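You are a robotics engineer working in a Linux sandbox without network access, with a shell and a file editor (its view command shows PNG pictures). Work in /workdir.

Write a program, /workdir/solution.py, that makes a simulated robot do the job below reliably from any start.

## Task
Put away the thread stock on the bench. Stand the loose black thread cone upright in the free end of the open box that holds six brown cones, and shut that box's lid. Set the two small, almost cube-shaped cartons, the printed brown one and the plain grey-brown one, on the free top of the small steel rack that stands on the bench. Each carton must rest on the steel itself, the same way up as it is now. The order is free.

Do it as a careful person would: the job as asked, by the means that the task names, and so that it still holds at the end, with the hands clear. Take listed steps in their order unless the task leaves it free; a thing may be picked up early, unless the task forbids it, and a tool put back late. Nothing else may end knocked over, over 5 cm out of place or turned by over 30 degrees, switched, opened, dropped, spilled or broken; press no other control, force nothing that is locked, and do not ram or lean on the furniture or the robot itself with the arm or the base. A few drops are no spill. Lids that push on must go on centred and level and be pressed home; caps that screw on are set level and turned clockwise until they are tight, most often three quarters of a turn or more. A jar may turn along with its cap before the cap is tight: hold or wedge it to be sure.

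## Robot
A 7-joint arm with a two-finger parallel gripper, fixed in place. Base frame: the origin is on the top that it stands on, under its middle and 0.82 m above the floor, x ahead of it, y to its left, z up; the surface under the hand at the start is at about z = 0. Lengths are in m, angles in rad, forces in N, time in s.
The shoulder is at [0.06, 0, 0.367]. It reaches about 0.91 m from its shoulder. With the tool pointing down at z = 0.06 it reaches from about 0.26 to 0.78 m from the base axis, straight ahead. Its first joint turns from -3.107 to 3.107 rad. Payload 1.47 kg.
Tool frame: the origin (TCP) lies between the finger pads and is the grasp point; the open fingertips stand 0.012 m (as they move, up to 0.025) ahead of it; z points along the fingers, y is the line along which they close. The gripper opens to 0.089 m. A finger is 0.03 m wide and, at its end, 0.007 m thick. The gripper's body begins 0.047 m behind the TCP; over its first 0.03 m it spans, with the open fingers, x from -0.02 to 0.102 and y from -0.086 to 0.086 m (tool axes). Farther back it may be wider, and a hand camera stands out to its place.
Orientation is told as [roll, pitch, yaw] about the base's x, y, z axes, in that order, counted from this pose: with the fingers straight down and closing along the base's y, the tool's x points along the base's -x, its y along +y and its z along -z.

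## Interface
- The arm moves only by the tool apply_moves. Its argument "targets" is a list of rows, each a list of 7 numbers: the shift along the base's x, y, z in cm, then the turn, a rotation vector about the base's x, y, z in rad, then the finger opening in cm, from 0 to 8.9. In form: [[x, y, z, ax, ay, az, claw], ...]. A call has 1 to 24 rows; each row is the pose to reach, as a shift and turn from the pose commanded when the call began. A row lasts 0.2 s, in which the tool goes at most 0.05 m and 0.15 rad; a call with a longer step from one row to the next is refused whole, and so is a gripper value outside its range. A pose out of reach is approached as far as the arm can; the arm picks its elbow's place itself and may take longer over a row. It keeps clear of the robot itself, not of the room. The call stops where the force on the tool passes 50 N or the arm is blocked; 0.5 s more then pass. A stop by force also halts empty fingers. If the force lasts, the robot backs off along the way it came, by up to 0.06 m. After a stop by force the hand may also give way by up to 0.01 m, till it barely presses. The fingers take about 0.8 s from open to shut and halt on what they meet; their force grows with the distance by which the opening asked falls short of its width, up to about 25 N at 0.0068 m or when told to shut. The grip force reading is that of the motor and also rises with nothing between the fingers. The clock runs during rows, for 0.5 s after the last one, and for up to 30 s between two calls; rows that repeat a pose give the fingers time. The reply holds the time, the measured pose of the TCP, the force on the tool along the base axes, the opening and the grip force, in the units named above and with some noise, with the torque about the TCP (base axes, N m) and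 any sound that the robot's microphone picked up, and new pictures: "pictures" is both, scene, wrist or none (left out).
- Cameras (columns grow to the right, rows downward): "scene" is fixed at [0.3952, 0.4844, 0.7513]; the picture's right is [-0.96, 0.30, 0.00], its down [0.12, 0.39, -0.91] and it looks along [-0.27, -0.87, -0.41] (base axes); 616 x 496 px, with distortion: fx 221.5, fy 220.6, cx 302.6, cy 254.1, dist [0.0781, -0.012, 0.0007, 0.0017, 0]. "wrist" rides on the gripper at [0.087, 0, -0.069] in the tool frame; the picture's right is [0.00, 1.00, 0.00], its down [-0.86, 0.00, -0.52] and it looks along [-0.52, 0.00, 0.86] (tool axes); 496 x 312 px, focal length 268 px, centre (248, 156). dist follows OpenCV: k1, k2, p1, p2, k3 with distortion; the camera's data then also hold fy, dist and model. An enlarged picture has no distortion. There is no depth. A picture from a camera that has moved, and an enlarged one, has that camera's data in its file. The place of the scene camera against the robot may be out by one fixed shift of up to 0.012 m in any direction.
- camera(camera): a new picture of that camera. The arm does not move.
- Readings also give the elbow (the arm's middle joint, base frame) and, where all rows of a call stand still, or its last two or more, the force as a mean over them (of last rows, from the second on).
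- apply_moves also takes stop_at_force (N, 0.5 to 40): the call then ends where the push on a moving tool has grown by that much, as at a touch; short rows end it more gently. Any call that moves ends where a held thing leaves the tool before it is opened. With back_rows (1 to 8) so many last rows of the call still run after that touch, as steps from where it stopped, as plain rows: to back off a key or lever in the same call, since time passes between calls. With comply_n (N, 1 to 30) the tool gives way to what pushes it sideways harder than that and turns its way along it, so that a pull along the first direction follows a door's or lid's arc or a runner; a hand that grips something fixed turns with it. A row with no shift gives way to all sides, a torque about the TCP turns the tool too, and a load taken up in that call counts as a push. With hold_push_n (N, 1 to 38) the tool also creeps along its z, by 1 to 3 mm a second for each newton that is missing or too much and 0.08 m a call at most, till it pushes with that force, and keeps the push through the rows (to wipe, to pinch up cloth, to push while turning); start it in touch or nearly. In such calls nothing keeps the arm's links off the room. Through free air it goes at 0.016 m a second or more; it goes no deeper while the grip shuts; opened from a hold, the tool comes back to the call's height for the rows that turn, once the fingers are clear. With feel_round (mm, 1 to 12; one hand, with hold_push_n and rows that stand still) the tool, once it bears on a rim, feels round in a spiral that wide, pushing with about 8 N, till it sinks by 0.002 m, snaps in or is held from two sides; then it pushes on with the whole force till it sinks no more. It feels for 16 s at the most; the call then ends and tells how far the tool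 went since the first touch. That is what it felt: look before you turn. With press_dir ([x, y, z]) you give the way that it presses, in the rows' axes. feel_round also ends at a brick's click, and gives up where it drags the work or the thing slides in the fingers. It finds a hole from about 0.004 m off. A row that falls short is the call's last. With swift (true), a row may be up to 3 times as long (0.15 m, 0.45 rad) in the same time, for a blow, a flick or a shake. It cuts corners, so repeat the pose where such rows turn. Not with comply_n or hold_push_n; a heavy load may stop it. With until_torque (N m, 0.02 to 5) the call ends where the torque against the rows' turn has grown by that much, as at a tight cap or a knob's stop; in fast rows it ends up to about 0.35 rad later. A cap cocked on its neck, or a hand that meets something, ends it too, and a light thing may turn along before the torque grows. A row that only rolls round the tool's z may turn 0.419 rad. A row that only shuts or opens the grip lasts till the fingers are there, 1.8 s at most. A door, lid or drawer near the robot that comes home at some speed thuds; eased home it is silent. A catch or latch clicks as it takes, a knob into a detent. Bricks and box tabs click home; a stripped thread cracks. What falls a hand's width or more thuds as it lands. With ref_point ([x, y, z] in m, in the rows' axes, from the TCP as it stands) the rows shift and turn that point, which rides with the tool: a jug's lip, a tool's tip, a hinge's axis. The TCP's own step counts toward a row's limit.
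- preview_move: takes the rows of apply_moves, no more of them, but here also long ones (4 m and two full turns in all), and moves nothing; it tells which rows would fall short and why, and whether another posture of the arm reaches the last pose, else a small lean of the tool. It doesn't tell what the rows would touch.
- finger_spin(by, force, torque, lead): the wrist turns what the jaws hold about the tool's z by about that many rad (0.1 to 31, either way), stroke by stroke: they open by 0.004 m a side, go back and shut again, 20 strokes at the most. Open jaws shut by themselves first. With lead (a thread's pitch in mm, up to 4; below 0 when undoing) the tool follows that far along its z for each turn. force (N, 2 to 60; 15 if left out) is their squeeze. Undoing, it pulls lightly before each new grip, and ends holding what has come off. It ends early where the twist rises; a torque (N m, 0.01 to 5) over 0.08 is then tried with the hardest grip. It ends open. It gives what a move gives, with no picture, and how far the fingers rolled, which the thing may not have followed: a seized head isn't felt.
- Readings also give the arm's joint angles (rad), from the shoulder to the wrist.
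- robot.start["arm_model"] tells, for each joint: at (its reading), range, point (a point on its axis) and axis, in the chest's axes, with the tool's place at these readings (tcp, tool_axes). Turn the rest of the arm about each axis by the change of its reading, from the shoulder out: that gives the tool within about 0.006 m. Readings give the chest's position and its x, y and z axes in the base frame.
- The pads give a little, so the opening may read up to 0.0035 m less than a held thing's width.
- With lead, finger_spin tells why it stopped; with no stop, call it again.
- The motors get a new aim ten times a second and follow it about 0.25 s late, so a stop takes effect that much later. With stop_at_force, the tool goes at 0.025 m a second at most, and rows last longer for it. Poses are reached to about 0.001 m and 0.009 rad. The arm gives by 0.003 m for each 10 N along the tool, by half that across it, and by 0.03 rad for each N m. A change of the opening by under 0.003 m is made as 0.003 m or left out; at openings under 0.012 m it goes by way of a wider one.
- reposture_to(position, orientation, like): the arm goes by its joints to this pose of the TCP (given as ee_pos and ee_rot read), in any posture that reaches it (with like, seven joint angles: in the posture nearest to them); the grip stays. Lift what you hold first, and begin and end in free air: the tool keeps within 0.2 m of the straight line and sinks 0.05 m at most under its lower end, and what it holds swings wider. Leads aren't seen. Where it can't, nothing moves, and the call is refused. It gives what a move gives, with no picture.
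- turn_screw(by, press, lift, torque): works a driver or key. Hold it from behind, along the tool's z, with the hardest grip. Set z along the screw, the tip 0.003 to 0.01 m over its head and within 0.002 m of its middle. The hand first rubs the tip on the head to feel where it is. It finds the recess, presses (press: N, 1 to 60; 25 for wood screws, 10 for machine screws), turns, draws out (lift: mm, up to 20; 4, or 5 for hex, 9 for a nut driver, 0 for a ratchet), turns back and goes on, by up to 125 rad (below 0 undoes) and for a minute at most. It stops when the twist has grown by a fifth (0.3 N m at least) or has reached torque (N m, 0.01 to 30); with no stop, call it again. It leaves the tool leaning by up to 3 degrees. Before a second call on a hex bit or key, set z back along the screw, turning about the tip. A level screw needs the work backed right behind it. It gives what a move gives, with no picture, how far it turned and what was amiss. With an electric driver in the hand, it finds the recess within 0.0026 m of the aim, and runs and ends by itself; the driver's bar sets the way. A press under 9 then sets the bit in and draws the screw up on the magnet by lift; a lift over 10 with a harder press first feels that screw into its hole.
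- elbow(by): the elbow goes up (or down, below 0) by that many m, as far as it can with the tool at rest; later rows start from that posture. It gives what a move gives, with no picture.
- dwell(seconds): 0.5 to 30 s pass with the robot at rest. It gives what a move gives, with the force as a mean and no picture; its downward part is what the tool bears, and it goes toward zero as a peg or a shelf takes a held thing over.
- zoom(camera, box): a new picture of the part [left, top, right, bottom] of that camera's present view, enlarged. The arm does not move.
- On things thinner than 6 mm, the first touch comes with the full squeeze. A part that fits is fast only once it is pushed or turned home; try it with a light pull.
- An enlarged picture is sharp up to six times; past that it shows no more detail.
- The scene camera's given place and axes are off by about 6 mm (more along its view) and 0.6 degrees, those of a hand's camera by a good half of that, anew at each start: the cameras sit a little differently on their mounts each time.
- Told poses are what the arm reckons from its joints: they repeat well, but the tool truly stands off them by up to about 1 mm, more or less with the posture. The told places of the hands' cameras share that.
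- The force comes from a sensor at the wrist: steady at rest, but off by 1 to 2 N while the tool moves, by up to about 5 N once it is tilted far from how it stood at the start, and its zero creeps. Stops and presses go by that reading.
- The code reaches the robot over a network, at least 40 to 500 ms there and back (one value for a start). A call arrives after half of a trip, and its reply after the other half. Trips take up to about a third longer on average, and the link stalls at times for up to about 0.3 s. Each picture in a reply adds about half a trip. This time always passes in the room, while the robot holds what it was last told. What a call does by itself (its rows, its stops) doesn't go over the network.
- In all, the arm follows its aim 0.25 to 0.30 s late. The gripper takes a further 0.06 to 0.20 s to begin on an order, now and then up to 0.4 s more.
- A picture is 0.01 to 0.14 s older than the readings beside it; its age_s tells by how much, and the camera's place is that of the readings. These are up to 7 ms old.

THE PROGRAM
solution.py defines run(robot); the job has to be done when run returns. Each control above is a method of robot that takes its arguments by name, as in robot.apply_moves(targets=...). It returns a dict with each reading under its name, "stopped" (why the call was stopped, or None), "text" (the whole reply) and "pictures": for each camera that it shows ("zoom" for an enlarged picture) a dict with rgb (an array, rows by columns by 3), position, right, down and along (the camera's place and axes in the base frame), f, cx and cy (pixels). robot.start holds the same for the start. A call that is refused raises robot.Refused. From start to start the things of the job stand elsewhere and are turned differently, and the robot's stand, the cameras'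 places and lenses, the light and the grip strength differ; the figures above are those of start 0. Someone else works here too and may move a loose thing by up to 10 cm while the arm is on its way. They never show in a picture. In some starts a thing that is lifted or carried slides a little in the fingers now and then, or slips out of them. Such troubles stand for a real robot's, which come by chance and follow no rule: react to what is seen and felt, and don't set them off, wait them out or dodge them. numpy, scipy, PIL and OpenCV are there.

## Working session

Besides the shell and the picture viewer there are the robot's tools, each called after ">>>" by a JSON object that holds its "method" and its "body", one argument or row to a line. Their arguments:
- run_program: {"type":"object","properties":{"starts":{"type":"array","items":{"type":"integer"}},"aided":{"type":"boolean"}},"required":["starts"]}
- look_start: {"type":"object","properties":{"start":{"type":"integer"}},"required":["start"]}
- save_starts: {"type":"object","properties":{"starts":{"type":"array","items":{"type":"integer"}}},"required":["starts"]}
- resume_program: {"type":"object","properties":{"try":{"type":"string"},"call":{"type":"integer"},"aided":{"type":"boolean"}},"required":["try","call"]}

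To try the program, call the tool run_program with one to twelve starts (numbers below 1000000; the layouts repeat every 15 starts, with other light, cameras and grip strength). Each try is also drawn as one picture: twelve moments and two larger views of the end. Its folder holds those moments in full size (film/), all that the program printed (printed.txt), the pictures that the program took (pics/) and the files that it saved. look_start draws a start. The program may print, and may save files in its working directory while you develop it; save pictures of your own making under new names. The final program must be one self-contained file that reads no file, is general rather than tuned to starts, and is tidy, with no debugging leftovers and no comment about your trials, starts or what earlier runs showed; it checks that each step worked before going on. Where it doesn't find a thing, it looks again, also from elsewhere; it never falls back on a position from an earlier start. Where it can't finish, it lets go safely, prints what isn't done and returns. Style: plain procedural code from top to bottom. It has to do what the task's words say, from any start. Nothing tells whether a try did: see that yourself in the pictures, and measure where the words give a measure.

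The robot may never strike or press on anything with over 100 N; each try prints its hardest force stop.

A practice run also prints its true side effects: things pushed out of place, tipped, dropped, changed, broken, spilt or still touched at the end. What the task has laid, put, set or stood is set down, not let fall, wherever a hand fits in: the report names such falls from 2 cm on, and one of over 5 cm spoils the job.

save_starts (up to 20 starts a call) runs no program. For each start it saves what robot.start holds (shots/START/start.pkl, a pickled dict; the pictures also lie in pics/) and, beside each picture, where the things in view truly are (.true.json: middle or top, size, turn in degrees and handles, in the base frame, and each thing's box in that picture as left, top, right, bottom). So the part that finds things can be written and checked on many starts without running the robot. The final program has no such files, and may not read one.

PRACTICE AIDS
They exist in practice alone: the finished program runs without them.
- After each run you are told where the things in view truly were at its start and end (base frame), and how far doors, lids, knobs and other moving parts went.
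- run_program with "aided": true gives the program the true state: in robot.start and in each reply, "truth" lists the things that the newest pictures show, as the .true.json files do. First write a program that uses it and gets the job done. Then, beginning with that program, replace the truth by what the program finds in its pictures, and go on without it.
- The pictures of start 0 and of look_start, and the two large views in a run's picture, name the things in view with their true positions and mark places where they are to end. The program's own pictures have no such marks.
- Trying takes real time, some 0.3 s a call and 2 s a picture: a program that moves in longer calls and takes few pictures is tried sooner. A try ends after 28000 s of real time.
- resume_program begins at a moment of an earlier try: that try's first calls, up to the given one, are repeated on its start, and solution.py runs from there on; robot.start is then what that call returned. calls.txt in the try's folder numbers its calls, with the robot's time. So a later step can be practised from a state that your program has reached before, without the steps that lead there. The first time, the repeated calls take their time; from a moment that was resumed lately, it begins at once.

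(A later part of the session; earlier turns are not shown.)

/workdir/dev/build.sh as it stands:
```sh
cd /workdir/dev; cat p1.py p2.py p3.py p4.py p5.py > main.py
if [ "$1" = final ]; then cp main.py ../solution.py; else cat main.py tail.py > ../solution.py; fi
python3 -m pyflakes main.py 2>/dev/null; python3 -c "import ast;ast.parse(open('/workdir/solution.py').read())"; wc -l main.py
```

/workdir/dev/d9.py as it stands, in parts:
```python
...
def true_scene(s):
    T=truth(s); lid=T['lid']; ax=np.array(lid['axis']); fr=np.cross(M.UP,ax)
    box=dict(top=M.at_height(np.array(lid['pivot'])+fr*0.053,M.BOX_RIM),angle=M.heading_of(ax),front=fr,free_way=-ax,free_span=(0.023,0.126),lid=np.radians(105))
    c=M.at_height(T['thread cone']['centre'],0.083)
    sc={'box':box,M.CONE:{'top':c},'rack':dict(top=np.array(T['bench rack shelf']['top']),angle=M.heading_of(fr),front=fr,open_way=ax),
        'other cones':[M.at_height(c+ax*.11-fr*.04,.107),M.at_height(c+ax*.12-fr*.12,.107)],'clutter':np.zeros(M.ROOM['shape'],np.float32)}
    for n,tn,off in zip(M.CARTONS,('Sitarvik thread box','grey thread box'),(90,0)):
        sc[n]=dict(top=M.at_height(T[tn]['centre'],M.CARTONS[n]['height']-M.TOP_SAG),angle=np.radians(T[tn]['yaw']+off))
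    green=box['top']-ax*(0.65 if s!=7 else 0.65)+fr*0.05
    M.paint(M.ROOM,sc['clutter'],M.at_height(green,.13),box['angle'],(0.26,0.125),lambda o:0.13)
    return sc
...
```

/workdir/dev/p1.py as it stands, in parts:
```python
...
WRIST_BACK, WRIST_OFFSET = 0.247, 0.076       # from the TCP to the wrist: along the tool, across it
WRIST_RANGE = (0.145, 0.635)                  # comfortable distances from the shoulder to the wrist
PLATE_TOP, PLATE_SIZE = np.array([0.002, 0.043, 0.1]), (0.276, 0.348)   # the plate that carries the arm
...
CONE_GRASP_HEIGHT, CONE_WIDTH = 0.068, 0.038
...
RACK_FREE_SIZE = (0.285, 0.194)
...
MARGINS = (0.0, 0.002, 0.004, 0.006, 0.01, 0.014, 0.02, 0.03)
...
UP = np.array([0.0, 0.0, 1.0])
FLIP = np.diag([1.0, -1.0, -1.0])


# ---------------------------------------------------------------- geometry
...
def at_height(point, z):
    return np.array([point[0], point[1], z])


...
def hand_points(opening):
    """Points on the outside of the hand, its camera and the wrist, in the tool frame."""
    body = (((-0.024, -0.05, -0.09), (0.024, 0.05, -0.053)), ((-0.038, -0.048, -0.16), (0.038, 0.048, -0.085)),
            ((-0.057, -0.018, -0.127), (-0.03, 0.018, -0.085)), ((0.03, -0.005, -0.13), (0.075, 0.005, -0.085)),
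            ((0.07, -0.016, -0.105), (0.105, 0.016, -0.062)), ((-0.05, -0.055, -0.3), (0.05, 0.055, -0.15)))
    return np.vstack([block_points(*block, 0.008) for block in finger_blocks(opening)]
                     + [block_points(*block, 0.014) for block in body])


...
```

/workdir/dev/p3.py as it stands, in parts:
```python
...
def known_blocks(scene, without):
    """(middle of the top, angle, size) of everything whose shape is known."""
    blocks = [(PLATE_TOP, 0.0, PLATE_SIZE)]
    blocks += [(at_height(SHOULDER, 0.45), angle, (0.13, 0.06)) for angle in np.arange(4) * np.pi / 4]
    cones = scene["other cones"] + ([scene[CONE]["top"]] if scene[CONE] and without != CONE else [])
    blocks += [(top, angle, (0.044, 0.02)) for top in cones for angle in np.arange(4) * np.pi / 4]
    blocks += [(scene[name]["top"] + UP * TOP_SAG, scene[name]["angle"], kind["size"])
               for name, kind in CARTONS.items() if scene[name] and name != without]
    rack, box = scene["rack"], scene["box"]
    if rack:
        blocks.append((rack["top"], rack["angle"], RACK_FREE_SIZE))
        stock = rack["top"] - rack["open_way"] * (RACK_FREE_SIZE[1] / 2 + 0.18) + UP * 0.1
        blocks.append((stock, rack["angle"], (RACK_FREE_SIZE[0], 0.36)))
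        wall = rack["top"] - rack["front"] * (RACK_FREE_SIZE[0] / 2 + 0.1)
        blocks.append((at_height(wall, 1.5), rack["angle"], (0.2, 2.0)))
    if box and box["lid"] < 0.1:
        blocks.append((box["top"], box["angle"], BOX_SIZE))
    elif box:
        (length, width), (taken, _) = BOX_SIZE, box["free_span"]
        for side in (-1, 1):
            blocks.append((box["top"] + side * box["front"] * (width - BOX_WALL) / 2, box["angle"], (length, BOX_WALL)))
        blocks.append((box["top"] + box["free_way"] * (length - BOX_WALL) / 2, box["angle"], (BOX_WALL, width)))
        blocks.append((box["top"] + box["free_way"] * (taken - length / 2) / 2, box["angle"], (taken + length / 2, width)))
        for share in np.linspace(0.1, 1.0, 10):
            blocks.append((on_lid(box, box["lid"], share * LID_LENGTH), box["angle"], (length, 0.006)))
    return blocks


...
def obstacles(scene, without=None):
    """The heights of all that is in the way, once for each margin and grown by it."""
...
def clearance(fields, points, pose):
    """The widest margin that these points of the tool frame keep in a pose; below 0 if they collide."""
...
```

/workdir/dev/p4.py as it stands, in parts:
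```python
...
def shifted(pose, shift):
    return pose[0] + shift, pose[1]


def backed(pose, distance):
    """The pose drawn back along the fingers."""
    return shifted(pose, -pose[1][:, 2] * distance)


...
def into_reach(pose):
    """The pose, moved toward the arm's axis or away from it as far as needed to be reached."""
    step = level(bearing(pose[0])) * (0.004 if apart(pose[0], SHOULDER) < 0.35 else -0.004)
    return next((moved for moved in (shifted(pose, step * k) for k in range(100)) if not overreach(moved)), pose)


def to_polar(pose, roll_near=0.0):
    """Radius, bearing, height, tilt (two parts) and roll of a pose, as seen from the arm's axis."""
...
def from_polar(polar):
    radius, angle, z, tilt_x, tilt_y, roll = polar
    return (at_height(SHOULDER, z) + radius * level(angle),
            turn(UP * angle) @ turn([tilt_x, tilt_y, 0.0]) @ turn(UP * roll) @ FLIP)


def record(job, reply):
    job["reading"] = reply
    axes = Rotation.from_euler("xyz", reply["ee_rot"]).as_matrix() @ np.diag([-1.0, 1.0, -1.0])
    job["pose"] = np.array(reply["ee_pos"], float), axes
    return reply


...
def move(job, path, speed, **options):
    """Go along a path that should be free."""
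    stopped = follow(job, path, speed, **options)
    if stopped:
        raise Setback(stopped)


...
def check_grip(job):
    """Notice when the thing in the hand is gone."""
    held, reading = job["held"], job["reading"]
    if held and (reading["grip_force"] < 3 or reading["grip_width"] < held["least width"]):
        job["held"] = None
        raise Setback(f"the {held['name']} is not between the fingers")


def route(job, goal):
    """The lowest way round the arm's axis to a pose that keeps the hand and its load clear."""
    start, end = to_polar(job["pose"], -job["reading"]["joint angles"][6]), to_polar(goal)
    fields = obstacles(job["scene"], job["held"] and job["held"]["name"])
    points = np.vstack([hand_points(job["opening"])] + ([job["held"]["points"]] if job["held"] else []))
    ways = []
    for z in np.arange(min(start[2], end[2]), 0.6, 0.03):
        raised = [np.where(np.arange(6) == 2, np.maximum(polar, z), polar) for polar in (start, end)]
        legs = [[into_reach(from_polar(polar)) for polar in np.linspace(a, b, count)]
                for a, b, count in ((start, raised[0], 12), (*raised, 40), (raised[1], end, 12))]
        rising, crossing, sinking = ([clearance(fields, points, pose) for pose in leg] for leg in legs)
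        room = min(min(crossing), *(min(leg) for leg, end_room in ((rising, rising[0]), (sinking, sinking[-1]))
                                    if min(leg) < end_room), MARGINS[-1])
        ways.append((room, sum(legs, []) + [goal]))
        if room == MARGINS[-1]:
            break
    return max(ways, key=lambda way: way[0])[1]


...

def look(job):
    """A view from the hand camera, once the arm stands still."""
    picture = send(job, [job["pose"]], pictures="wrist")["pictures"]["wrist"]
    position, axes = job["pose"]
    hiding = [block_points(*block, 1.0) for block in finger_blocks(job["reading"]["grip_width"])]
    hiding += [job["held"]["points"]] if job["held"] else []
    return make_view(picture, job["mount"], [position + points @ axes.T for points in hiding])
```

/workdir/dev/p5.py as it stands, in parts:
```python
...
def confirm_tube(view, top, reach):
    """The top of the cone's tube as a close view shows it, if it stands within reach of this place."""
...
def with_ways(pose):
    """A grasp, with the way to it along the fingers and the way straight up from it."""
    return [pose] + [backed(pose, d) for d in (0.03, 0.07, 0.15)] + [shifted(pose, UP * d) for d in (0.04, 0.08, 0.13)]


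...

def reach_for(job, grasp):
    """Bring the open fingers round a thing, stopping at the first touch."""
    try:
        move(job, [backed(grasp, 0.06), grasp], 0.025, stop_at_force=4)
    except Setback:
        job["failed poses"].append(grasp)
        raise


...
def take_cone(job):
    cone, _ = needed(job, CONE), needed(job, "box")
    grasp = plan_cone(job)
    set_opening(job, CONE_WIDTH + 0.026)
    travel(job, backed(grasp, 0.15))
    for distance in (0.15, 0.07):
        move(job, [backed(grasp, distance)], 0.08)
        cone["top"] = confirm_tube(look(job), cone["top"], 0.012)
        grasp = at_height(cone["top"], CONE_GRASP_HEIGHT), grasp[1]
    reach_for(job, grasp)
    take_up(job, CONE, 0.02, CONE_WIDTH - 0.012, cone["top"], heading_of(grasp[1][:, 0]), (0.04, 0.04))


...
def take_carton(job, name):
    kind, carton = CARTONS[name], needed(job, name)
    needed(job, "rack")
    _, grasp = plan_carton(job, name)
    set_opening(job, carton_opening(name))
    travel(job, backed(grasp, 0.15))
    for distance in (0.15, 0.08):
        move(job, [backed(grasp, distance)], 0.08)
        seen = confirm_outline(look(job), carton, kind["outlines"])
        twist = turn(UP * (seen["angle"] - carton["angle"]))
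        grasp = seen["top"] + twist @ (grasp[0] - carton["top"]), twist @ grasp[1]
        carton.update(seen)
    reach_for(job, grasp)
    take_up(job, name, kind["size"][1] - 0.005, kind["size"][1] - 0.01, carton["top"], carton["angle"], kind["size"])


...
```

>>> {"method": "run_program", "body": {
  "starts": [7],
  "aided": true
}}

```text
start 7: the program ran to its end; ended at 19 s after 32 calls; force stops 0; side effects: none; picture: runs/008_start7/film.png
truly, at the start (base frame, m): thread cone middle [0.12, 0.25, 0.042], turned 180.0 degrees; lid middle [0.337, 0.18, 0.154], turned to 105.0 degrees (shut 0.0, open 130.0); Sitarvik thread box middle [0.224, -0.097, 0.05], turned 74.0 degrees; bench rack shelf top [0.49, -0.188, 0.27], turned 180.0 degrees; grey thread box middle [0.21, -0.24, 0.043], turned 171.0 degrees
truly, at the end (base frame, m): thread cone middle [0.12, 0.25, 0.042], turned 180.0 degrees; lid middle [0.337, 0.18, 0.154], turned to 105.0 degrees (shut 0.0, open 130.0); Sitarvik thread box middle [0.224, -0.097, 0.05], turned 74.0 degrees; bench rack shelf top [0.49, -0.188, 0.27], turned 180.0 degrees; grey thread box middle [0.21, -0.24, 0.043], turned 171.0 degrees; Sitarvik box of orange thread middle [0.49, -0.341, 0.318], turned -90.0 degrees; lid middle [0.49, -0.347, 0.366], turned to -0.0 degrees (shut 0.0, open 130.0); Sitarvik box of blue thread middle [0.49, -0.56, 0.318], turned -90.0 degrees; lid middle [0.49, -0.566, 0.366], turned to -0.0 degrees (shut 0.0, open 130.0); thread cone middle [0.19, -0.401, 0.057], turned -140.0 degrees; lid middle [0.214, -0.5, 0.116], turned to -0.0 degrees (shut 0.0, open 130.0); Tajuleem box of red thread middle [0.22, -0.5, 0.057], turned -177.0 degrees; Sitarvik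 box of green thread middle [0.49, -0.535, 0.048], turned -90.0 degrees
truly, parts that move: lid turns from 0 (shut) to 130 (open) degrees: 105 at the start, 105 to 105 on the way, 105 at the end; lid turns from 0 (shut) to 130 (open) degrees: 105 at the start, 105 to 105 on the way, 105 at the end; lid turns from 0 (shut) to 130 (open) degrees: -0 at the start, -0 to -0 on the way, -0 at the end; lid turns from 0 (shut) to 130 (open) degrees: -0 at the start, -0 to -0 on the way, -0 at the end; lid turns from 0 (shut) to 130 (open) degrees: -0 at the start, -0 to -0 on the way, -0 at the end
0.037 every row is in reach
1.57 -0.15 0.16 0.056 would fall short: row 4, 5, 6, 7, 8 (row 4: joint 2, 4 at its end (1 is at the shoulder); short by 0.003 m and 0.0 rad; no clear posture reaches the last pose from here; it does 1.57 -0.15 0.14 0.075 would fall short: row 1, 2, 3, 4, 5, 6, 7, 8 (row 1: the arm would meet the robot's body; short by 0.022 m and 0.087 rad; no clear posture reaches the last pose from here)
1.57 0.15 0.2 0.017 every row is in reach
1.57 0.15 0.18 0.037 every row is in reach
1.57 0.15 0.16 0.056 would fall short: row 5, 6, 7, 8 (row 5: joint 2, 4 at its end (1 is at the shoulder); short by 0.028 m and 0.0 rad; no clear posture reaches the last pose from here; it does with1.57 0.15 0.14 0.075 would fall short: row 1, 2, 3, 4, 5, 6, 7, 8 (row 1: the arm would meet the robot's body; short by 0.023 m and 0.087 rad; no clear posture reaches the last pose from here)
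```

```bash
cd /workdir; cat runs/008_start7/log.txt | cut -c1-290
```

```text
  [0] t=0.0 pos=[0.3861, 0.0639, 0.5441] rot=[0.0, 0.002, 0.0] F=[0.0, 0.0, 0.0] w=0.0889 g=0.0 J=[1.325, -0.623, -0.677, 1.785, -0.389, 1.847, -2.505]  
      TRUTH thread cone ([0.12, 0.25, 0.042], 180.0, 0, None)
      TRUTH lid ([0.323, 0.18, 0.098], None, None, 105.0)
      TRUTH Sitarvik thread box ([0.224, -0.097, 0.05], 74.0, 0, None)
      TRUTH grey thread box ([0.21, -0.24, 0.043], 171.0, 0, None)
{'at': [1.32523, -0.62326, -0.67649, 1.78495, -0.38851, 1.84673, -2.50542], 'range': [[-3.05433, 3.05433], [-2.02458, 2.05949], [-3.05433, 3.05433], [-0.05236, 3.15905], [-3.05433, 3.05433], [-1.65806, 3.10669], [-3.05433, 3.05433]], 'point': [[0.06, 0.0, 0.0], [0.06, 0.0, 0.0], [0.0184, -
  [1] t=5.5 pos=[0.3206, -0.3293, 0.5503] rot=[0.0, 0.398, 0.67] F=[0.1, 0.4, -0.5] w=0.0889 g=0.0 J=[-0.853, -0.096, 0.175, 1.543, -0.379, 1.77, 1.728]  
b -0.9 err [-0.0005 -0.0003  0.0003] 0.0025566666993499802 chest axes: [[1.0, 0.0, 0.0], [0.0, 1.0, 0.0], [0.0, 0.0, 1.0]] 3.1012446880340576
  [2] t=6.5 pos=[0.4069, -0.2363, 0.55] rot=[-0.003, 0.405, 0.969] F=[0.0, 0.6, -0.7] w=0.0889 g=0.0 J=[-0.702, -0.103, 0.314, 1.548, -0.372, 1.763, 1.724]  
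b -0.6 err [0.0003 0.0008 0.    ] 0.005884577060013357 chest axes: [[1.0, 0.0, 0.0], [0.0, 1.0, 0.0], [0.0, 0.0, 1.0]] 0.7817256450653076
  [3] t=8.6 pos=[0.4064, 0.238, 0.5499] rot=[0.002, 0.403, 2.175] F=[0.6, 0.3, -0.1] w=0.0889 g=0.1 J=[0.421, -0.101, 0.386, 1.545, -0.365, 1.763, 1.714]  
b 0.6 err [-0.0002  0.0009 -0.0001] 0.004391313647095592 chest axes: [[1.0, 0.0001, 0.0], [-0.0001, 1.0, 0.0], [0.0, 0.0, 1.0]] 1.205718755722046
  [4] t=13.3 pos=[0.2909, 0.1577, 0.5504] rot=[0.0, 0.398, -0.972] F=[-0.3, 0.5, 0.4] w=0.0889 g=0.0 J=[0.278, -0.529, -0.023, 1.916, 0.38, 1.873, -1.819]  
b 0.6 err [-0.0002 -0.0004  0.0004] 0.0020410612540043256 chest axes: [[1.0, 0.0, 0.0], [0.0, 1.0, 0.0], [0.0, 0.0, 1.0]] 2.5617334842681885
  [5] t=14.4 pos=[0.3278, 0.0822, 0.5495] rot=[-0.004, 0.402, -1.274] F=[-0.3, 0.0, 0.2] w=0.0889 g=0.1 J=[0.361, -0.557, -0.258, 1.929, 0.269, 1.812, -1.667]  
b 0.3 err [ 0.0003 -0.0005 -0.0005] 0.004275260007690974 chest axes: [[1.0, 0.0, 0.0], [0.0, 1.0, 0.0], [0.0, 0.0, 1.0]] 0.7919814586639404
  [6] t=16.1 pos=[0.291, -0.1587, 0.5501] rot=[0.002, 0.401, -2.175] F=[0.0, 0.0, 0.8] w=0.0889 g=0.1 J=[-0.529, -0.56, -0.264, 1.93, 0.265, 1.808, -1.662]  
b -0.6 err [-0.0001 -0.0006  0.0001] 0.004682287266385512 chest axes: [[1.0, -0.0001, 0.0], [0.0001, 1.0, 0.0], [0.0, 0.0, 1.0]] 1.0158586502075195
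  [7] t=17.8 pos=[0.3907, -0.2255, 0.2996] rot=[-0.002, 0.003, -1.236] F=[0.0, 0.3, 0.2] w=0.0889 g=0.0 J=[0.169, -0.265, -0.728, 2.328, -0.204, 1.028, -2.337]  
b -0.6 err [ 0.0006  0.0004 -0.0004] 0.006656672833534556 chest axes: [[1.0, 0.0001, 0.0], [-0.0001, 1.0, 0.0], [0.0, 0.0, 1.0]] 0.9734780788421631
refused it found no way there; nothing moved
0 0 0.2 0.021 every row is in reach
0 0 0.18 0.041 every row is in reach
0 0 0.16 0.06 would fall short: row 5, 6, 7, 8 (row 5: joint 2, 4 at its end (1 is at the shoulder); short by 0.031 m and 0.0 rad; another posture of the arm reaches the last pose)
0 0 0.14 0.08 would fall short: row 4, 5, 6, 7, 8 (row 4: joint 2, 4 at its end (1 is at the shoulder); short by 0.037 m and 0.0 rad; no clear posture reaches the last pose from here)
0 -0.15 0.2 0.057 would fall short: row 4, 5, 6, 7, 8 (row 4: joint 2, 4 at its end (1 is at the shoulder); short by 0.011 m and 0.0 rad; another posture of the arm reaches the last pose)
0 -0.15 0.18 0.077 would fall short: row 3, 4, 5, 6, 7, 8 (row 3: joint 2, 4 at its end (1 is at the shoulder); short by 0.006 m and 0.0 rad; another posture of the arm reaches the last pose)
0 -0.15 0.16 0.097 would fall short: row 3, 4, 5, 6, 7, 8 (row 3: joint 2, 4 at its end (1 is at the shoulder); short by 0.027 m and 0.0 rad; another posture of the arm reaches the last pose)
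0 -0.15 0.14 0.117 would fall short: row 1, 2, 3, 4, 5, 6, 7, 8 (row 1: the arm would meet the robot's body; short by 0.005 m and 0.052 rad; no clear posture reaches the last pose from here)
0 0.15 0.2 0.0 every row is in reach
0 0.15 0.18 0.003 every row is in reach
0 0.15 0.16 0.023 every row is in reach
0 0.15 0.14 0.043 would fall short: row 6, 7, 8 (row 6: the arm would meet the robot's body; short by 0.014 m and 0.0 rad; no clear posture reaches the last pose from here)
1.57 0 0.2 0.021 every row is in reach
1.57 0 0.18 0.041 every row is in reach
1.57 0 0.16 0.06 would fall short: row 4, 5, 6, 7, 8 (row 4: joint 2, 4 at its end (1 is at the shoulder); short by 0.008 m and 0.0 rad; no clear posture reaches the last pose from here; it does with the tool turned by [0.157, 0.209, 0.0] rad abou
1.57 0 0.14 0.08 would fall short: row 1, 2, 3, 4, 5, 6, 7, 8 (row 1: the arm would meet the robot's body; short by 0.023 m and 0.087 rad; no clear posture reaches the last pose from here)
1.57 -0.15 0.2 0.017 every row is in reach
1.57 -0.15 0.18 0.037 every row is in reach
1.57 -0.15 0.16 0.056 would fall short: row 4, 5, 6, 7, 8 (row 4: joint 2, 4 at its end (1 is at the shoulder); short by 0.003 m and 0.0 rad; no clear posture reaches the last pose from here; it does with the tool turned by [0.14, 0.209, 0.035] rad abo
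1.57 -0.15 0.14 0.075 would fall short: row 1, 2, 3, 4, 5, 6, 7, 8 (row 1: the arm would meet the robot's body; short by 0.022 m and 0.087 rad; no clear posture reaches the last pose from here)
1.57 0.15 0.2 0.017 every row is in reach
1.57 0.15 0.18 0.037 every row is in reach
1.57 0.15 0.16 0.056 would fall short: row 5, 6, 7, 8 (row 5: joint 2, 4 at its end (1 is at the shoulder); short by 0.028 m and 0.0 rad; no clear posture reaches the last pose from here; it does with the tool turned by [0.14, 0.209, -0.035] rad about
1.57 0.15 0.14 0.075 would fall short: row 1, 2, 3, 4, 5, 6, 7, 8 (row 1: the arm would meet the robot's body; short by 0.023 m and 0.087 rad; no clear posture reaches the last pose from here)
```

```bash
cd /workdir/dev; python3 - <<'E'
def sub(f,a,b):
    s=open(f).read(); assert s.count(a)==1,(f,a,s.count(a)); open(f,'w').write(s.replace(a,b))
sub('p1.py','WRIST_RANGE = (0.145, 0.635)  ','WRIST_RANGE = (0.11, 0.635)   ')
sub('p1.py','((0.07, -0.016, -0.105), (0.105, 0.016, -0.062))','((0.07, -0.018, -0.11), (0.11, 0.018, -0.06))')
sub('p1.py','FLIP = np.diag([1.0, -1.0, -1.0])\n','FLIP = np.diag([1.0, -1.0, -1.0])\nZERO_ORIENTATION = np.diag([-1.0, 1.0, -1.0])\n')
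sub('p3.py','blocks.append((rack["top"], rack["angle"], RACK_FREE_SIZE))','blocks.append((rack["top"], rack["angle"], np.array(RACK_FREE_SIZE) + 0.016))')
sub('p4.py','''    axes = Rotation.from_euler("xyz", reply["ee_rot"]).as_matrix() @ np.diag([-1.0, 1.0, -1.0])
    job["pose"] = np.array(reply["ee_pos"], float), axes
''','''    job["pose"] = np.array(reply["ee_pos"]), Rotation.from_euler("xyz", reply["ee_rot"]).as_matrix() @ ZERO_ORIENTATION
''')
s=open('p4.py').read()
a=s.index('def route'); b=s.index('def look(')
s=s[:a]+'''def untwist(job):
    """Bring the elbow back over the line to the hand; rows let it wander toward the joints' ends."""
    position, axes = job["pose"]
    orientation = Rotation.from_matrix(axes @ ZERO_ORIENTATION).as_euler("xyz")
    for _ in range(8):
        joints = np.array(job["reading"]["joint angles"])
        if abs(joints[2]) < 0.2:
            return
        joints[[0, 2]] += np.clip(1.4 * joints[2], -0.5, 0.5) * np.array([1, -1])
        try:
            record(job, job["robot"].reposture_to(position=position.tolist(), orientation=orientation.tolist(),
                                                  like=joints.clip(-3.0, 3.0).tolist()))
        except job["robot"].Refused:
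            return
        check_grip(job)


def route(job, goal):
    """The lowest clear way round the arm's axis to a pose: three legs, each with its clearances."""
    start, end = to_polar(job["pose"], -job["reading"]["joint angles"][6]), to_polar(goal)
    fields = obstacles(job["scene"], job["held"] and job["held"]["name"])
    points = np.vstack([hand_points(job["opening"])] + ([job["held"]["points"]] if job["held"] else []))
    ways = []
    for z in np.arange(min(start[2], end[2], 0.59), 0.6, 0.03):
        first, second = (np.where(np.arange(6) == 2, np.maximum(polar, z), polar) for polar in (start, end))
        legs = [[into_reach(from_polar(polar)) for polar in np.linspace(a, b, count)]
                for a, b, count in ((start, first, 16), (first, second, 50), (second, end, 16))]
        legs[-1].append(goal)
        rooms = [min(clearance(fields, points, pose) for pose in leg) for leg in legs]
        ways.append((rooms[1], list(zip(legs, rooms))))
        if rooms[1] == MARGINS[-1]:
            break
    return max(ways, key=lambda way: way[0])[1]


def travel(job, goal):
    """Rise, cross over and sink to a pose; feel the way where there is little room."""
    for number, (leg, room) in enumerate(route(job, goal)):
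        if number == 2:
            untwist(job)
        if number == 1 or np.linalg.norm(leg[-1][0] - job["pose"][0]) > 0.005:
            if room < 0.01:
                move(job, leg, 0.025, stop_at_force=8)
            else:
                move(job, leg, 0.13 if job["held"] else 0.2)


'''+s[b:]
open('p4.py','w').write(s)
sub('p5.py','''    return [pose] + [backed(pose, d) for d in (0.03, 0.07, 0.15)] + [shifted(pose, UP * d) for d in (0.04, 0.08, 0.13)]''',
'''    return [backed(pose, d) for d in np.linspace(0, 0.15, 7)] + [shifted(pose, UP * d) for d in (0.04, 0.08, 0.13)]''')
sub('p5.py','''    for distance in (0.15, 0.07):
        move(job, [backed(grasp, distance)], 0.08)
        cone["top"] = confirm_tube(look(job), cone["top"], 0.012)
        grasp = at_height(cone["top"], CONE_GRASP_HEIGHT), grasp[1]
    reach_for(job, grasp)
''','''    for distances in ((0.07,), (0.06, 0.0)):
        cone["top"] = confirm_tube(look(job), cone["top"], 0.012)
        grasp = at_height(cone["top"], CONE_GRASP_HEIGHT), grasp[1]
        reach_for(job, grasp, distances)
''')
sub('p5.py','''    for distance in (0.15, 0.08):
        move(job, [backed(grasp, distance)], 0.08)
        seen''','''    for distances in ((0.08,), (0.06, 0.0)):
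        seen''')
sub('p5.py','''        carton.update(seen)
    reach_for(job, grasp)
''','''        carton.update(seen)
        reach_for(job, grasp, distances)
''')
sub('p5.py','''def reach_for(job, grasp):
    """Bring the open fingers round a thing, stopping at the first touch."""
    try:
        move(job, [backed(grasp, 0.06), grasp], 0.025, stop_at_force=4)''','''def reach_for(job, grasp, distances):
    """Come these distances short of a grasp along the fingers, stopping at the first touch."""
    try:
        move(job, [backed(grasp, distance) for distance in distances], 0.025, stop_at_force=4)''')
sub('d9.py','(0.65 if s!=7 else 0.65)','0.677')
E
sh build.sh; cd ..; python3 dev/d9.py | grep -A4 -E "== (3|7|13)$"
```

```text
1081 main.py
== 3
 cone [0.12  0.75  0.068] head=-120 lean=0.20 roll=2.70 0.02 | place 0.0003 [0.27  0.606 0.071] head=180 lean=0.20 roll=1.90 0.002 2.0
 lid [0.413 0.598 0.18 ] head=180 lean=0.03 roll=2.10 [0.237 0.598 0.15 ] 0.3
  print 0.0186 [0.22  0.41  0.075] head=90 lean=-0.00 roll=0.37 0.03 0.0 0.4
  plain 0.0095 [0.205 0.272 0.06 ] head=149 lean=-0.00 roll=1.52 0.01 0.0 0.5
--
== 7
 cone [0.12  0.25  0.068] head=90 lean=-0.00 roll=0.24 0.014 | place 0.0017 [0.27  0.105 0.071] head=180 lean=-0.00 roll=2.68 0.004 2.2
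 lid [0.414 0.18  0.18 ] head=180 lean=0.00 roll=2.67 [0.238 0.18  0.15 ] 0.3
  print 0.0001 [ 0.224 -0.097  0.075] head=-16 lean=-0.00 roll=0.25 0.004 0.0 0.4
  plain 0.0145 [ 0.21 -0.24  0.06] head=-9 lean=-0.00 roll=0.86 0.014 0.0 0.4
--
== 13
  print 0.0049 [ 0.198 -0.224  0.075] head=-84 lean=-0.10 roll=-0.45 0.006 0.0 0.5
  plain -0.0001 [ 0.09 -0.22  0.06] head=-90 lean=-0.00 roll=-0.14 0.0 0.0 0.4
== 14
  print 0.0182 [ 0.228 -0.214  0.075] head=-8 lean=-0.00 roll=0.77 0.03 0.0 0.5
```

>>> {"method": "run_program", "body": {
  "starts": [3,7,16,19,20,21,23,24],
  "aided": true
}}

```text
start 3: the program ran to its end; ended at 2173 s after 943 calls; force stops 0; side effects: rack box cone tipped; picture: runs/009_start3/film.png
truly, at the start (base frame, m): thread cone middle [0.12, 0.75, 0.042], turned 180.0 degrees; rack box 4 top [0.27, 0.68, 0.003], turned 180.0 degrees; lid middle [0.337, 0.68, 0.154], turned to 105.0 degrees (shut 0.0, open 130.0); Sitarvik thread box middle [0.22, 0.41, 0.05], turned 180.0 degrees; bench rack shelf top [0.49, 0.312, 0.27], turned 180.0 degrees; grey thread box middle [0.205, 0.272, 0.043], turned 149.0 degrees; thread cone middle [0.39, 0.136, 0.318], turned -53.0 degrees; lid middle [0.49, 0.153, 0.366], turned to -0.0 degrees (shut 0.0, open 130.0); Sitarvik box of orange thread middle [0.49, 0.159, 0.318], turned -90.0 degrees
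truly, at the end (base frame, m): thread cone middle [0.137, 0.765, 0.019], turned 125.0 degrees; rack box 4 top [0.27, 0.68, 0.003], turned 180.0 degrees; lid middle [0.337, 0.68, 0.154], turned to 105.0 degrees (shut 0.0, open 130.0); Sitarvik thread box middle [0.22, 0.41, 0.05], turned 180.0 degrees; bench rack shelf top [0.49, 0.312, 0.27], turned 180.0 degrees; grey thread box middle [0.205, 0.272, 0.043], turned 149.0 degrees; lid middle [0.49, 0.153, 0.366], turned to -0.0 degrees (shut 0.0, open 130.0); Sitarvik box of orange thread middle [0.49, 0.159, 0.318], turned -90.0 degrees; lid middle [0.49, -0.066, 0.366], turned to -0.0 degrees (shut 0.0, open 130.0); Sitarvik box of blue thread middle [0.49, -0.06, 0.318], turned -90.0 degrees; lid middle [0.492, -0.04, 0.195], turned to -0.0 degrees (shut 0.0, open 130.0)
truly, parts that move: lid turns from 0 (shut) to 130 (open) degrees: 105 at the start, 105 to 105 on the way, 105 at the end; lid turns from 0 (shut) to 130 (open) degrees: -0 at the start, -0 to -0 on the way, -0 at the end; lid turns from 0 (shut) to 130 (open) degrees: -0 at the start, -0 to -0 on the way, -0 at the end; lid turns from 0 (shut) to 130 (open) degrees: -0 at the start, -0 to -0 on the way, -0 at the end; lid turns from 0 (shut) to 130 (open) degrees: 105 at the start, 105 to 105 on the way, 105 at the end; lid turns from 0 (shut) to 130 (open) degrees: -0 at the start, -0 to -0 on the way, -0 at the end
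carton: stopped in row 22: the force on the tool changed by as much as was asked; the commanded pose now lies on the row's line, as far along as the tool got
plain grey carton: stopped in row 22: the force on the tool changed by as much as was asked; the commanded pose now lies on the row's line, as far along as the tool got
plain grey carton: stopped in row 22: the force on the tool changed by as much as was asked; the commanded pose now lies on the row's line, as far along as the tool got
plain grey carton: stopped in row 3: the force on the tool changed by as much as was asked; the commanded pose now lies on the row's line, as far along as the tool got
plain grey carton: stopped in row 22: the force on the tool changed by as much as was asked; the commanded pose now lies on the row's line, as far along as the tool got
Not done: black cone, lid, printed brown carton, plain grey carton

start 7: the program ran to its end; ended at 314 s after 143 calls; force stops 0; side effects: none; picture: runs/009_start7/film.png
truly, at the start (base frame, m): thread cone middle [0.12, 0.25, 0.042], turned 180.0 degrees; lid middle [0.337, 0.18, 0.154], turned to 105.0 degrees (shut 0.0, open 130.0); Sitarvik thread box middle [0.224, -0.097, 0.05], turned 74.0 degrees; bench rack shelf top [0.49, -0.188, 0.27], turned 180.0 degrees; grey thread box middle [0.21, -0.24, 0.043], turned 171.0 degrees
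truly, at the end (base frame, m): lid middle [0.265, 0.18, 0.096], turned to -0.0 degrees (shut 0.0, open 130.0); Sitarvik thread box middle [0.408, -0.179, 0.32], turned 0.0 degrees; bench rack shelf top [0.49, -0.188, 0.27], turned 180.0 degrees; grey thread box middle [0.531, -0.178, 0.313], turned 89.0 degrees; lid middle [0.49, -0.347, 0.366], turned to -0.0 degrees (shut 0.0, open 130.0); Sitarvik box of orange thread middle [0.49, -0.341, 0.318], turned -90.0 degrees; lid middle [0.49, -0.566, 0.366], turned to -0.0 degrees (shut 0.0, open 130.0); Sitarvik box of blue thread middle [0.49, -0.56, 0.318], turned -90.0 degrees
truly, parts that move: lid turns from 0 (shut) to 130 (open) degrees: 105 at the start, -0 to 105 on the way, -0 at the end; lid turns from 0 (shut) to 130 (open) degrees: 105 at the start, -0 to 105 on the way, -0 at the end; lid turns from 0 (shut) to 130 (open) degrees: -0 at the start, -0 to -0 on the way, -0 at the end; lid turns from 0 (shut) to 130 (open) degrees: -0 at the start, -0 to -0 on the way, -0 at the end; lid turns from 0 (shut) to 130 (open) degrees: -0 at the start, -0 to -0 on the way, -0 at the end; lid turns from 0 (shut) to 130 (open) degrees: -0 at the start, -0 to -0 on the way, -0 at the end; lid turns from 0 (shut) to 130 (open) degrees: -0 at the start, -0 to -0 on the way, -0 at the end
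The job is done.

start 16: the program ran to its end; ended at 405 s after 180 calls; force stops 0; side effects: none; picture: runs/009_start16/film.png
truly, at the start (base frame, m): thread cone middle [0.6, -0.12, 0.042], turned 90.0 degrees; rack box 4 top [0.53, -0.27, 0.003], turned 90.0 degrees; lid middle [0.53, -0.337, 0.154], turned to 105.0 degrees (shut 0.0, open 130.0); Sitarvik thread box middle [0.196, -0.233, 0.05], turned 5.0 degrees; bench rack shelf top [0.162, -0.49, 0.27], turned 90.0 degrees; grey thread box middle [0.072, -0.22, 0.043], turned 90.0 degrees; lid middle [0.004, -0.49, 0.366], turned to -0.0 degrees (shut 0.0, open 130.0); Sitarvik box of orange thread middle [0.009, -0.49, 0.318], turned -180.0 degrees
truly, at the end (base frame, m): lid middle [0.53, -0.265, 0.096], turned to -0.0 degrees (shut 0.0, open 130.0); Sitarvik thread box middle [0.173, -0.53, 0.32], turned 90.0 degrees; bench rack shelf top [0.162, -0.49, 0.27], turned 90.0 degrees; grey thread box middle [0.169, -0.407, 0.313], turned -179.0 degrees; lid middle [0.004, -0.49, 0.366], turned to -0.0 degrees (shut 0.0, open 130.0); Sitarvik box of orange thread middle [0.009, -0.49, 0.318], turned -180.0 degrees; lid middle [-0.215, -0.49, 0.366], turned to -0.0 degrees (shut 0.0, open 130.0); Sitarvik box of blue thread middle [-0.21, -0.49, 0.318], turned -180.0 degrees; thread cone middle [-0.233, -0.39, 0.318], turned -143.0 degrees
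truly, parts that move: lid turns from 0 (shut) to 130 (open) degrees: 105 at the start, -0 to 105 on the way, -0 at the end; lid turns from 0 (shut) to 130 (open) degrees: -0 at the start, -0 to -0 on the way, -0 at the end; lid turns from 0 (shut) to 130 (open) degrees: -0 at the start, -0 to -0 on the way, -0 at the end; lid turns from 0 (shut) to 130 (open) degrees: 105 at the start, -0 to 105 on the way, -0 at the end; lid turns from 0 (shut) to 130 (open) degrees: -0 at the start, -0 to -0 on the way, -0 at the end; sample drawer slides from 0 (shut) to 320 (open) mm: 0 at the start, 0 to 0 on the way, 0 at the end; lid turns from 0 (shut) to 130 (open) degrees: -0 at the start, -0 to -0 on the way, -0 at the end; stationery drawer slides from 0 (shut) to 320 (open) mm: 0 at the start, 0 to 0 on the way, 0 at the end
printed brown carton: it no longer stands where it was
The job is done.

start 19: the program ran to its end; ended at 2674 s after 1373 calls; force stops 0; side effects: none; picture: runs/009_start19/film.png
truly, at the start (base frame, m): thread cone middle [0.12, 0.75, 0.042], turned 180.0 degrees; rack box 4 top [0.27, 0.68, 0.003], turned 180.0 degrees; lid middle [0.337, 0.68, 0.154], turned to 105.0 degrees (shut 0.0, open 130.0); Sitarvik thread box middle [0.22, 0.41, 0.05], turned 180.0 degrees; bench rack shelf top [0.49, 0.312, 0.27], turned 180.0 degrees; grey thread box middle [0.204, 0.276, 0.043], turned 155.0 degrees; thread cone middle [0.39, 0.136, 0.318], turned -53.0 degrees; lid middle [0.49, 0.153, 0.366], turned to -0.0 degrees (shut 0.0, open 130.0); Sitarvik box of orange thread middle [0.49, 0.159, 0.318], turned -90.0 degrees
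truly, at the end (base frame, m): lid middle [0.266, 0.682, 0.096], turned to -0.0 degrees (shut 0.0, open 130.0); Sitarvik thread box middle [0.277, 0.373, 0.05], turned 179.0 degrees; bench rack shelf top [0.49, 0.312, 0.27], turned 180.0 degrees; grey thread box middle [0.53, 0.314, 0.313], turned 88.0 degrees
truly, parts that move: lid turns from 0 (shut) to 130 (open) degrees: 105 at the start, 12.5 to 105 on the way, 12.5 at the end; lid turns from 0 (shut) to 130 (open) degrees: -0 at the start, -0 to -0 on the way, -0 at the end; lid turns from 0 (shut) to 130 (open) degrees: -0 at the start, -0 to -0 on the way, -0 at the end; lid turns from 0 (shut) to 130 (open) degrees: -0 at the start, -0 to -0 on the way, -0 at the end; lid turns from 0 (shut) to 130 (open) degrees: 105 at the start, -0 to 105 on the way, -0 at the end; lid turns from 0 (shut) to 130 (open) degrees: -0 at the start, -0 to -0 on the way, -0 at the end; lid turns from 0 (shut) to 130 (open) degrees: -0 at the start, -0 to -0 on the way, -0 at the end; lid turns from 0 (shut) to 130 (open) degrees: -0 at the start, -0 to -0 on the way, -0 at the end
printed brown carton: it no longer stands where it was
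plain grey carton: the plain grey carton is not between the fingers
plain grey carton: the plain grey carton is not between the fingers
printed brown carton: stopped in row 3: the force on the tool changed by as much as was asked; the commanded pose now lies on the row's line, as far along as the tool got
printed brown carton: the arm fell short
printed brown carton: the arm fell short
printed brown carton: the arm fell short
printed brown carton: the arm fell short
plain grey carton: the plain grey carton was not found
plain grey carton: the plain grey carton was not found
plain grey carton: the plain grey carton was not found
plain grey carton: the plain grey carton was not found
Not done: printed brown carton, plain grey carton

start 20: the program ran to its end; ended at 2675 s after 1238 calls; force stops 0; side effects: heap box u2 tipped; heap box u2 was dropped, not set down; grey thread box was let fall 44 cm into its place; picture: runs/009_start20/film.png
truly, at the start (base frame, m): thread cone middle [0.55, -0.12, 0.042], turned 90.0 degrees; rack box 4 top [0.48, -0.27, 0.003], turned 90.0 degrees; lid middle [0.48, -0.337, 0.154], turned to 105.0 degrees (shut 0.0, open 130.0); Sitarvik thread box middle [0.225, -0.217, 0.05], turned 127.0 degrees; bench rack shelf top [0.112, -0.49, 0.27], turned 90.0 degrees; grey thread box middle [0.04, -0.22, 0.043], turned 90.0 degrees; lid middle [-0.046, -0.49, 0.366], turned to -0.0 degrees (shut 0.0, open 130.0); Sitarvik box of orange thread middle [-0.041, -0.49, 0.318], turned -180.0 degrees
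truly, at the end (base frame, m): lid middle [0.48, -0.265, 0.096], turned to -0.0 degrees (shut 0.0, open 130.0); Sitarvik thread box middle [0.123, -0.529, 0.32], turned 93.0 degrees; bench rack shelf top [0.112, -0.49, 0.27], turned 90.0 degrees; grey thread box middle [0.0, -0.412, 0.04], turned 138.0 degrees; lid middle [-0.046, -0.49, 0.366], turned to -0.0 degrees (shut 0.0, open 130.0); lid middle [-0.265, -0.49, 0.366], turned to -0.0 degrees (shut 0.0, open 130.0); Sitarvik box of orange thread middle [-0.041, -0.49, 0.318], turned -180.0 degrees; Sitarvik box of blue thread middle [-0.26, -0.49, 0.318], turned -180.0 degrees
truly, parts that move: lid turns from 0 (shut) to 130 (open) degrees: 105 at the start, -0 to 105 on the way, -0 at the end; lid turns from 0 (shut) to 130 (open) degrees: -0 at the start, -0 to -0 on the way, -0 at the end; lid turns from 0 (shut) to 130 (open) degrees: -0 at the start, -0 to -0 on the way, -0 at the end; lid turns from 0 (shut) to 130 (open) degrees: 105 at the start, -0 to 105 on the way, -0 at the end; sample drawer slides from 0 (shut) to 320 (open) mm: 0 at the start, 0 to 0 on the way, 0 at the end; lid turns from 0 (shut) to 130 (open) degrees: -0 at the start, -0 to -0 on the way, -0 at the end; lid turns from 0 (shut) to 130 (open) degrees: -0 at the start, -0 to -0 on the way, -0 at the end; stationery drawer slides from 0 (shut) to 320 (open) mm: 0 at the start, 0 to 0 on the way, 0 at the end
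wn carton: the printed brown carton is not between the fingers
printed brown carton: the printed brown carton is not between the fingers
printed brown carton: the printed brown carton is not between the fingers
plain grey carton: stopped in row 4: the force on the tool changed by as much as was asked; the commanded pose now lies on the row's line, as far along as the tool got
plain grey carton: the plain grey carton is not between the fingers
printed brown carton: the printed brown carton was not found
printed brown carton: the printed brown carton was not found
printed brown carton: the printed brown carton was not found
plain grey carton: the plain grey carton was not found
plain grey carton: the plain grey carton was not found
plain grey carton: the plain grey carton was not found
plain grey carton: the plain grey carton was not found
Not done: printed brown carton, plain grey carton

start 21: the program ran to its end; ended at 432 s after 187 calls; force stops 0; side effects: none; picture: runs/009_start21/film.png
truly, at the start (base frame, m): thread cone middle [0.12, 0.75, 0.042], turned 180.0 degrees; rack box 4 top [0.27, 0.68, 0.003], turned 180.0 degrees; lid middle [0.337, 0.68, 0.154], turned to 105.0 degrees (shut 0.0, open 130.0); Sitarvik thread box middle [0.22, 0.41, 0.05], turned 180.0 degrees; bench rack shelf top [0.49, 0.312, 0.27], turned 180.0 degrees; grey thread box middle [0.201, 0.278, 0.043], turned 8.0 degrees; thread cone middle [0.39, 0.136, 0.318], turned -53.0 degrees; lid middle [0.49, 0.153, 0.366], turned to -0.0 degrees (shut 0.0, open 130.0); Sitarvik box of orange thread middle [0.49, 0.159, 0.318], turned -90.0 degrees
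truly, at the end (base frame, m): lid middle [0.265, 0.681, 0.096], turned to -0.0 degrees (shut 0.0, open 130.0); Sitarvik thread box middle [0.53, 0.323, 0.32], turned 180.0 degrees; bench rack shelf top [0.49, 0.312, 0.27], turned 180.0 degrees; grey thread box middle [0.407, 0.322, 0.313], turned -90.0 degrees; lid middle [0.49, 0.153, 0.366], turned to -0.0 degrees (shut 0.0, open 130.0); thread cone middle [0.39, 0.136, 0.318], turned -53.0 degrees; Sitarvik box of orange thread middle [0.49, 0.159, 0.318], turned -90.0 degrees; lid middle [0.49, -0.066, 0.366], turned to -0.0 degrees (shut 0.0, open 130.0); Sitarvik box of blue thread middle [0.49, -0.06, 0.318], turned -90.0 degrees
truly, parts that move: lid turns from 0 (shut) to 130 (open) degrees: 105 at the start, 105 to 105 on the way, 105 at the end; lid turns from 0 (shut) to 130 (open) degrees: -0 at the start, -0 to -0 on the way, -0 at the end; lid turns from 0 (shut) to 130 (open) degrees: -0 at the start, -0 to -0 on the way, -0 at the end; lid turns from 0 (shut) to 130 (open) degrees: -0 at the start, -0 to -0 on the way, -0 at the end; lid turns from 0 (shut) to 130 (open) degrees: 105 at the start, -0 to 105 on the way, -0 at the end; lid turns from 0 (shut) to 130 (open) degrees: -0 at the start, -0 to -0 on the way, -0 at the end; lid turns from 0 (shut) to 130 (open) degrees: -0 at the start, -0 to -0 on the way, -0 at the end; lid turns from 0 (shut) to 130 (open) degrees: -0 at the start, -0 to -0 on the way, -0 at the end
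black cone: the black cone is not between the fingers
The job is done.

start 23: the program ran to its end; ended at 318 s after 136 calls; force stops 0; side effects: none; picture: runs/009_start23/film.png
truly, at the start (base frame, m): thread cone middle [0.55, -0.12, 0.042], turned 90.0 degrees; rack box 4 top [0.48, -0.27, 0.003], turned 90.0 degrees; lid middle [0.48, -0.337, 0.154], turned to 105.0 degrees (shut 0.0, open 130.0); Sitarvik thread box middle [0.219, -0.211, 0.05], turned 171.0 degrees; bench rack shelf top [0.112, -0.49, 0.27], turned 90.0 degrees; grey thread box middle [0.056, -0.222, 0.043], turned 139.0 degrees
truly, at the end (base frame, m): lid middle [0.48, -0.265, 0.096], turned to -0.0 degrees (shut 0.0, open 130.0); Sitarvik thread box middle [0.122, -0.532, 0.32], turned -90.0 degrees; bench rack shelf top [0.112, -0.49, 0.27], turned 90.0 degrees; grey thread box middle [0.121, -0.408, 0.313], turned -180.0 degrees; lid middle [-0.046, -0.49, 0.366], turned to -0.0 degrees (shut 0.0, open 130.0); Sitarvik box of orange thread middle [-0.041, -0.49, 0.318], turned -180.0 degrees; Sitarvik box of blue thread middle [-0.26, -0.49, 0.318], turned -180.0 degrees
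truly, parts that move: lid turns from 0 (shut) to 130 (open) degrees: 105 at the start, -0 to 105 on the way, -0 at the end; lid turns from 0 (shut) to 130 (open) degrees: 105 at the start, -0 to 105 on the way, -0 at the end; lid turns from 0 (shut) to 130 (open) degrees: -0 at the start, -0 to -0 on the way, -0 at the end; lid turns from 0 (shut) to 130 (open) degrees: -0 at the start, -0 to -0 on the way, -0 at the end; sample drawer slides from 0 (shut) to 320 (open) mm: 0 at the start, 0 to 0 on the way, 0 at the end; lid turns from 0 (shut) to 130 (open) degrees: -0 at the start, -0 to -0 on the way, -0 at the end; lid turns from 0 (shut) to 130 (open) degrees: -0 at the start, -0 to -0 on the way, -0 at the end; stationery drawer slides from 0 (shut) to 320 (open) mm: 0 at the start, 0 to 0 on the way, 0 at the end
The job is done.

start 24: the program ran to its end; ended at 339 s after 135 calls; force stops 0; side effects: none; picture: runs/009_start24/film.png
truly, at the start (base frame, m): thread cone middle [0.55, -0.12, 0.042], turned 90.0 degrees; rack box 4 top [0.48, -0.27, 0.003], turned 90.0 degrees; lid middle [0.48, -0.337, 0.154], turned to 105.0 degrees (shut 0.0, open 130.0); Sitarvik thread box middle [0.17, -0.224, 0.05], turned -71.0 degrees; bench rack shelf top [0.112, -0.49, 0.27], turned 90.0 degrees; grey thread box middle [0.021, -0.219, 0.043], turned 110.0 degrees
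truly, at the end (base frame, m): lid middle [0.48, -0.265, 0.096], turned to -0.0 degrees (shut 0.0, open 130.0); Sitarvik thread box middle [0.124, -0.529, 0.32], turned -90.0 degrees; bench rack shelf top [0.112, -0.49, 0.27], turned 90.0 degrees; grey thread box middle [0.123, -0.406, 0.313], turned -180.0 degrees; lid middle [-0.046, -0.49, 0.366], turned to -0.0 degrees (shut 0.0, open 130.0); Sitarvik box of orange thread middle [-0.041, -0.49, 0.318], turned 180.0 degrees; Sitarvik box of blue thread middle [-0.26, -0.49, 0.318], turned -180.0 degrees
truly, parts that move: lid turns from 0 (shut) to 130 (open) degrees: 105 at the start, -0 to 105 on the way, -0 at the end; lid turns from 0 (shut) to 130 (open) degrees: 105 at the start, -0 to 105 on the way, -0 at the end; lid turns from 0 (shut) to 130 (open) degrees: -0 at the start, -0 to -0 on the way, -0 at the end; lid turns from 0 (shut) to 130 (open) degrees: -0 at the start, -0 to -0 on the way, -0 at the end; lid turns from 0 (shut) to 130 (open) degrees: -0 at the start, -0 to -0 on the way, -0 at the end; lid turns from 0 (shut) to 130 (open) degrees: -0 at the start, -0 to -0 on the way, -0 at the end
The job is done.
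```

```bash
cd /workdir; cat > dev/ev.py <<'E'
import sys,re
# usage: ev.py run from to  (call numbers)  |  ev.py run  (list setbacks)
L=open(f'/workdir/runs/{sys.argv[1]}/log.txt').read().split('\n')
n=-1
for l in L:
    m=re.match(r'  \[(\d+)\]',l)
    if m: n=int(m[1])
    if len(sys.argv)==2:
        if l and l[0] not in ' >': print(n,l[:110])
    elif int(sys.argv[2])<=n<=int(sys.argv[3]):
        if l.startswith(('> plan_carton','> surface','> read_scene')) and len(sys.argv)<5: continue
        l=re.sub(r' rot=\[[^]]*\]','',l); l=re.sub(r' t=[\d.]+','',l)
        if len(sys.argv)<5: l=re.sub(r' J=\[[^]]*\]','',l)
        l=l.replace('np.float64','').replace('array','').replace(', ',',').replace('the force on the tool ','').replace('      TRUTH','   T')
        l=re.sub(r'(\.\d{4})\d+',r'\1',l)
        print(l[:150 if len(sys.argv)<5 else 170])
E
for s in 3 16 19 20 21; do echo == $s; python3 dev/ev.py 009_start$s | head -7; done
```

```text
== 3
64 black cone: the black cone is not between the fingers
126 black cone: the black cone is not between the fingers
184 black cone: the black cone does not stand where it should
243 black cone: stopped in row 2: the force on the tool changed by as much as was asked; the commanded pose now li
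292 black cone: stopped in row 22: the force on the tool changed by as much as was asked; the commanded pose now l
343 black cone: stopped in row 3: the force on the tool changed by as much as was asked; the commanded pose now li
392 printed brown carton: stopped in row 3: the force on the tool changed by as much as was asked; the commanded p
== 16
97 printed brown carton: it no longer stands where it was
180 The job is done.
== 19
94 printed brown carton: it no longer stands where it was
141 plain grey carton: the plain grey carton is not between the fingers
192 plain grey carton: the plain grey carton is not between the fingers
313 printed brown carton: stopped in row 3: the force on the tool changed by as much as was asked; the commanded p
431 printed brown carton: the arm fell short
566 printed brown carton: the arm fell short
700 printed brown carton: the arm fell short
== 20
101 printed brown carton: the printed brown carton is not between the fingers
158 printed brown carton: the printed brown carton is not between the fingers
220 printed brown carton: the printed brown carton is not between the fingers
359 plain grey carton: stopped in row 4: the force on the tool changed by as much as was asked; the commanded pose
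399 plain grey carton: the plain grey carton is not between the fingers
522 printed brown carton: the printed brown carton was not found
640 printed brown carton: the printed brown carton was not found
== 21
59 black cone: the black cone is not between the fingers
185 The job is done.
```

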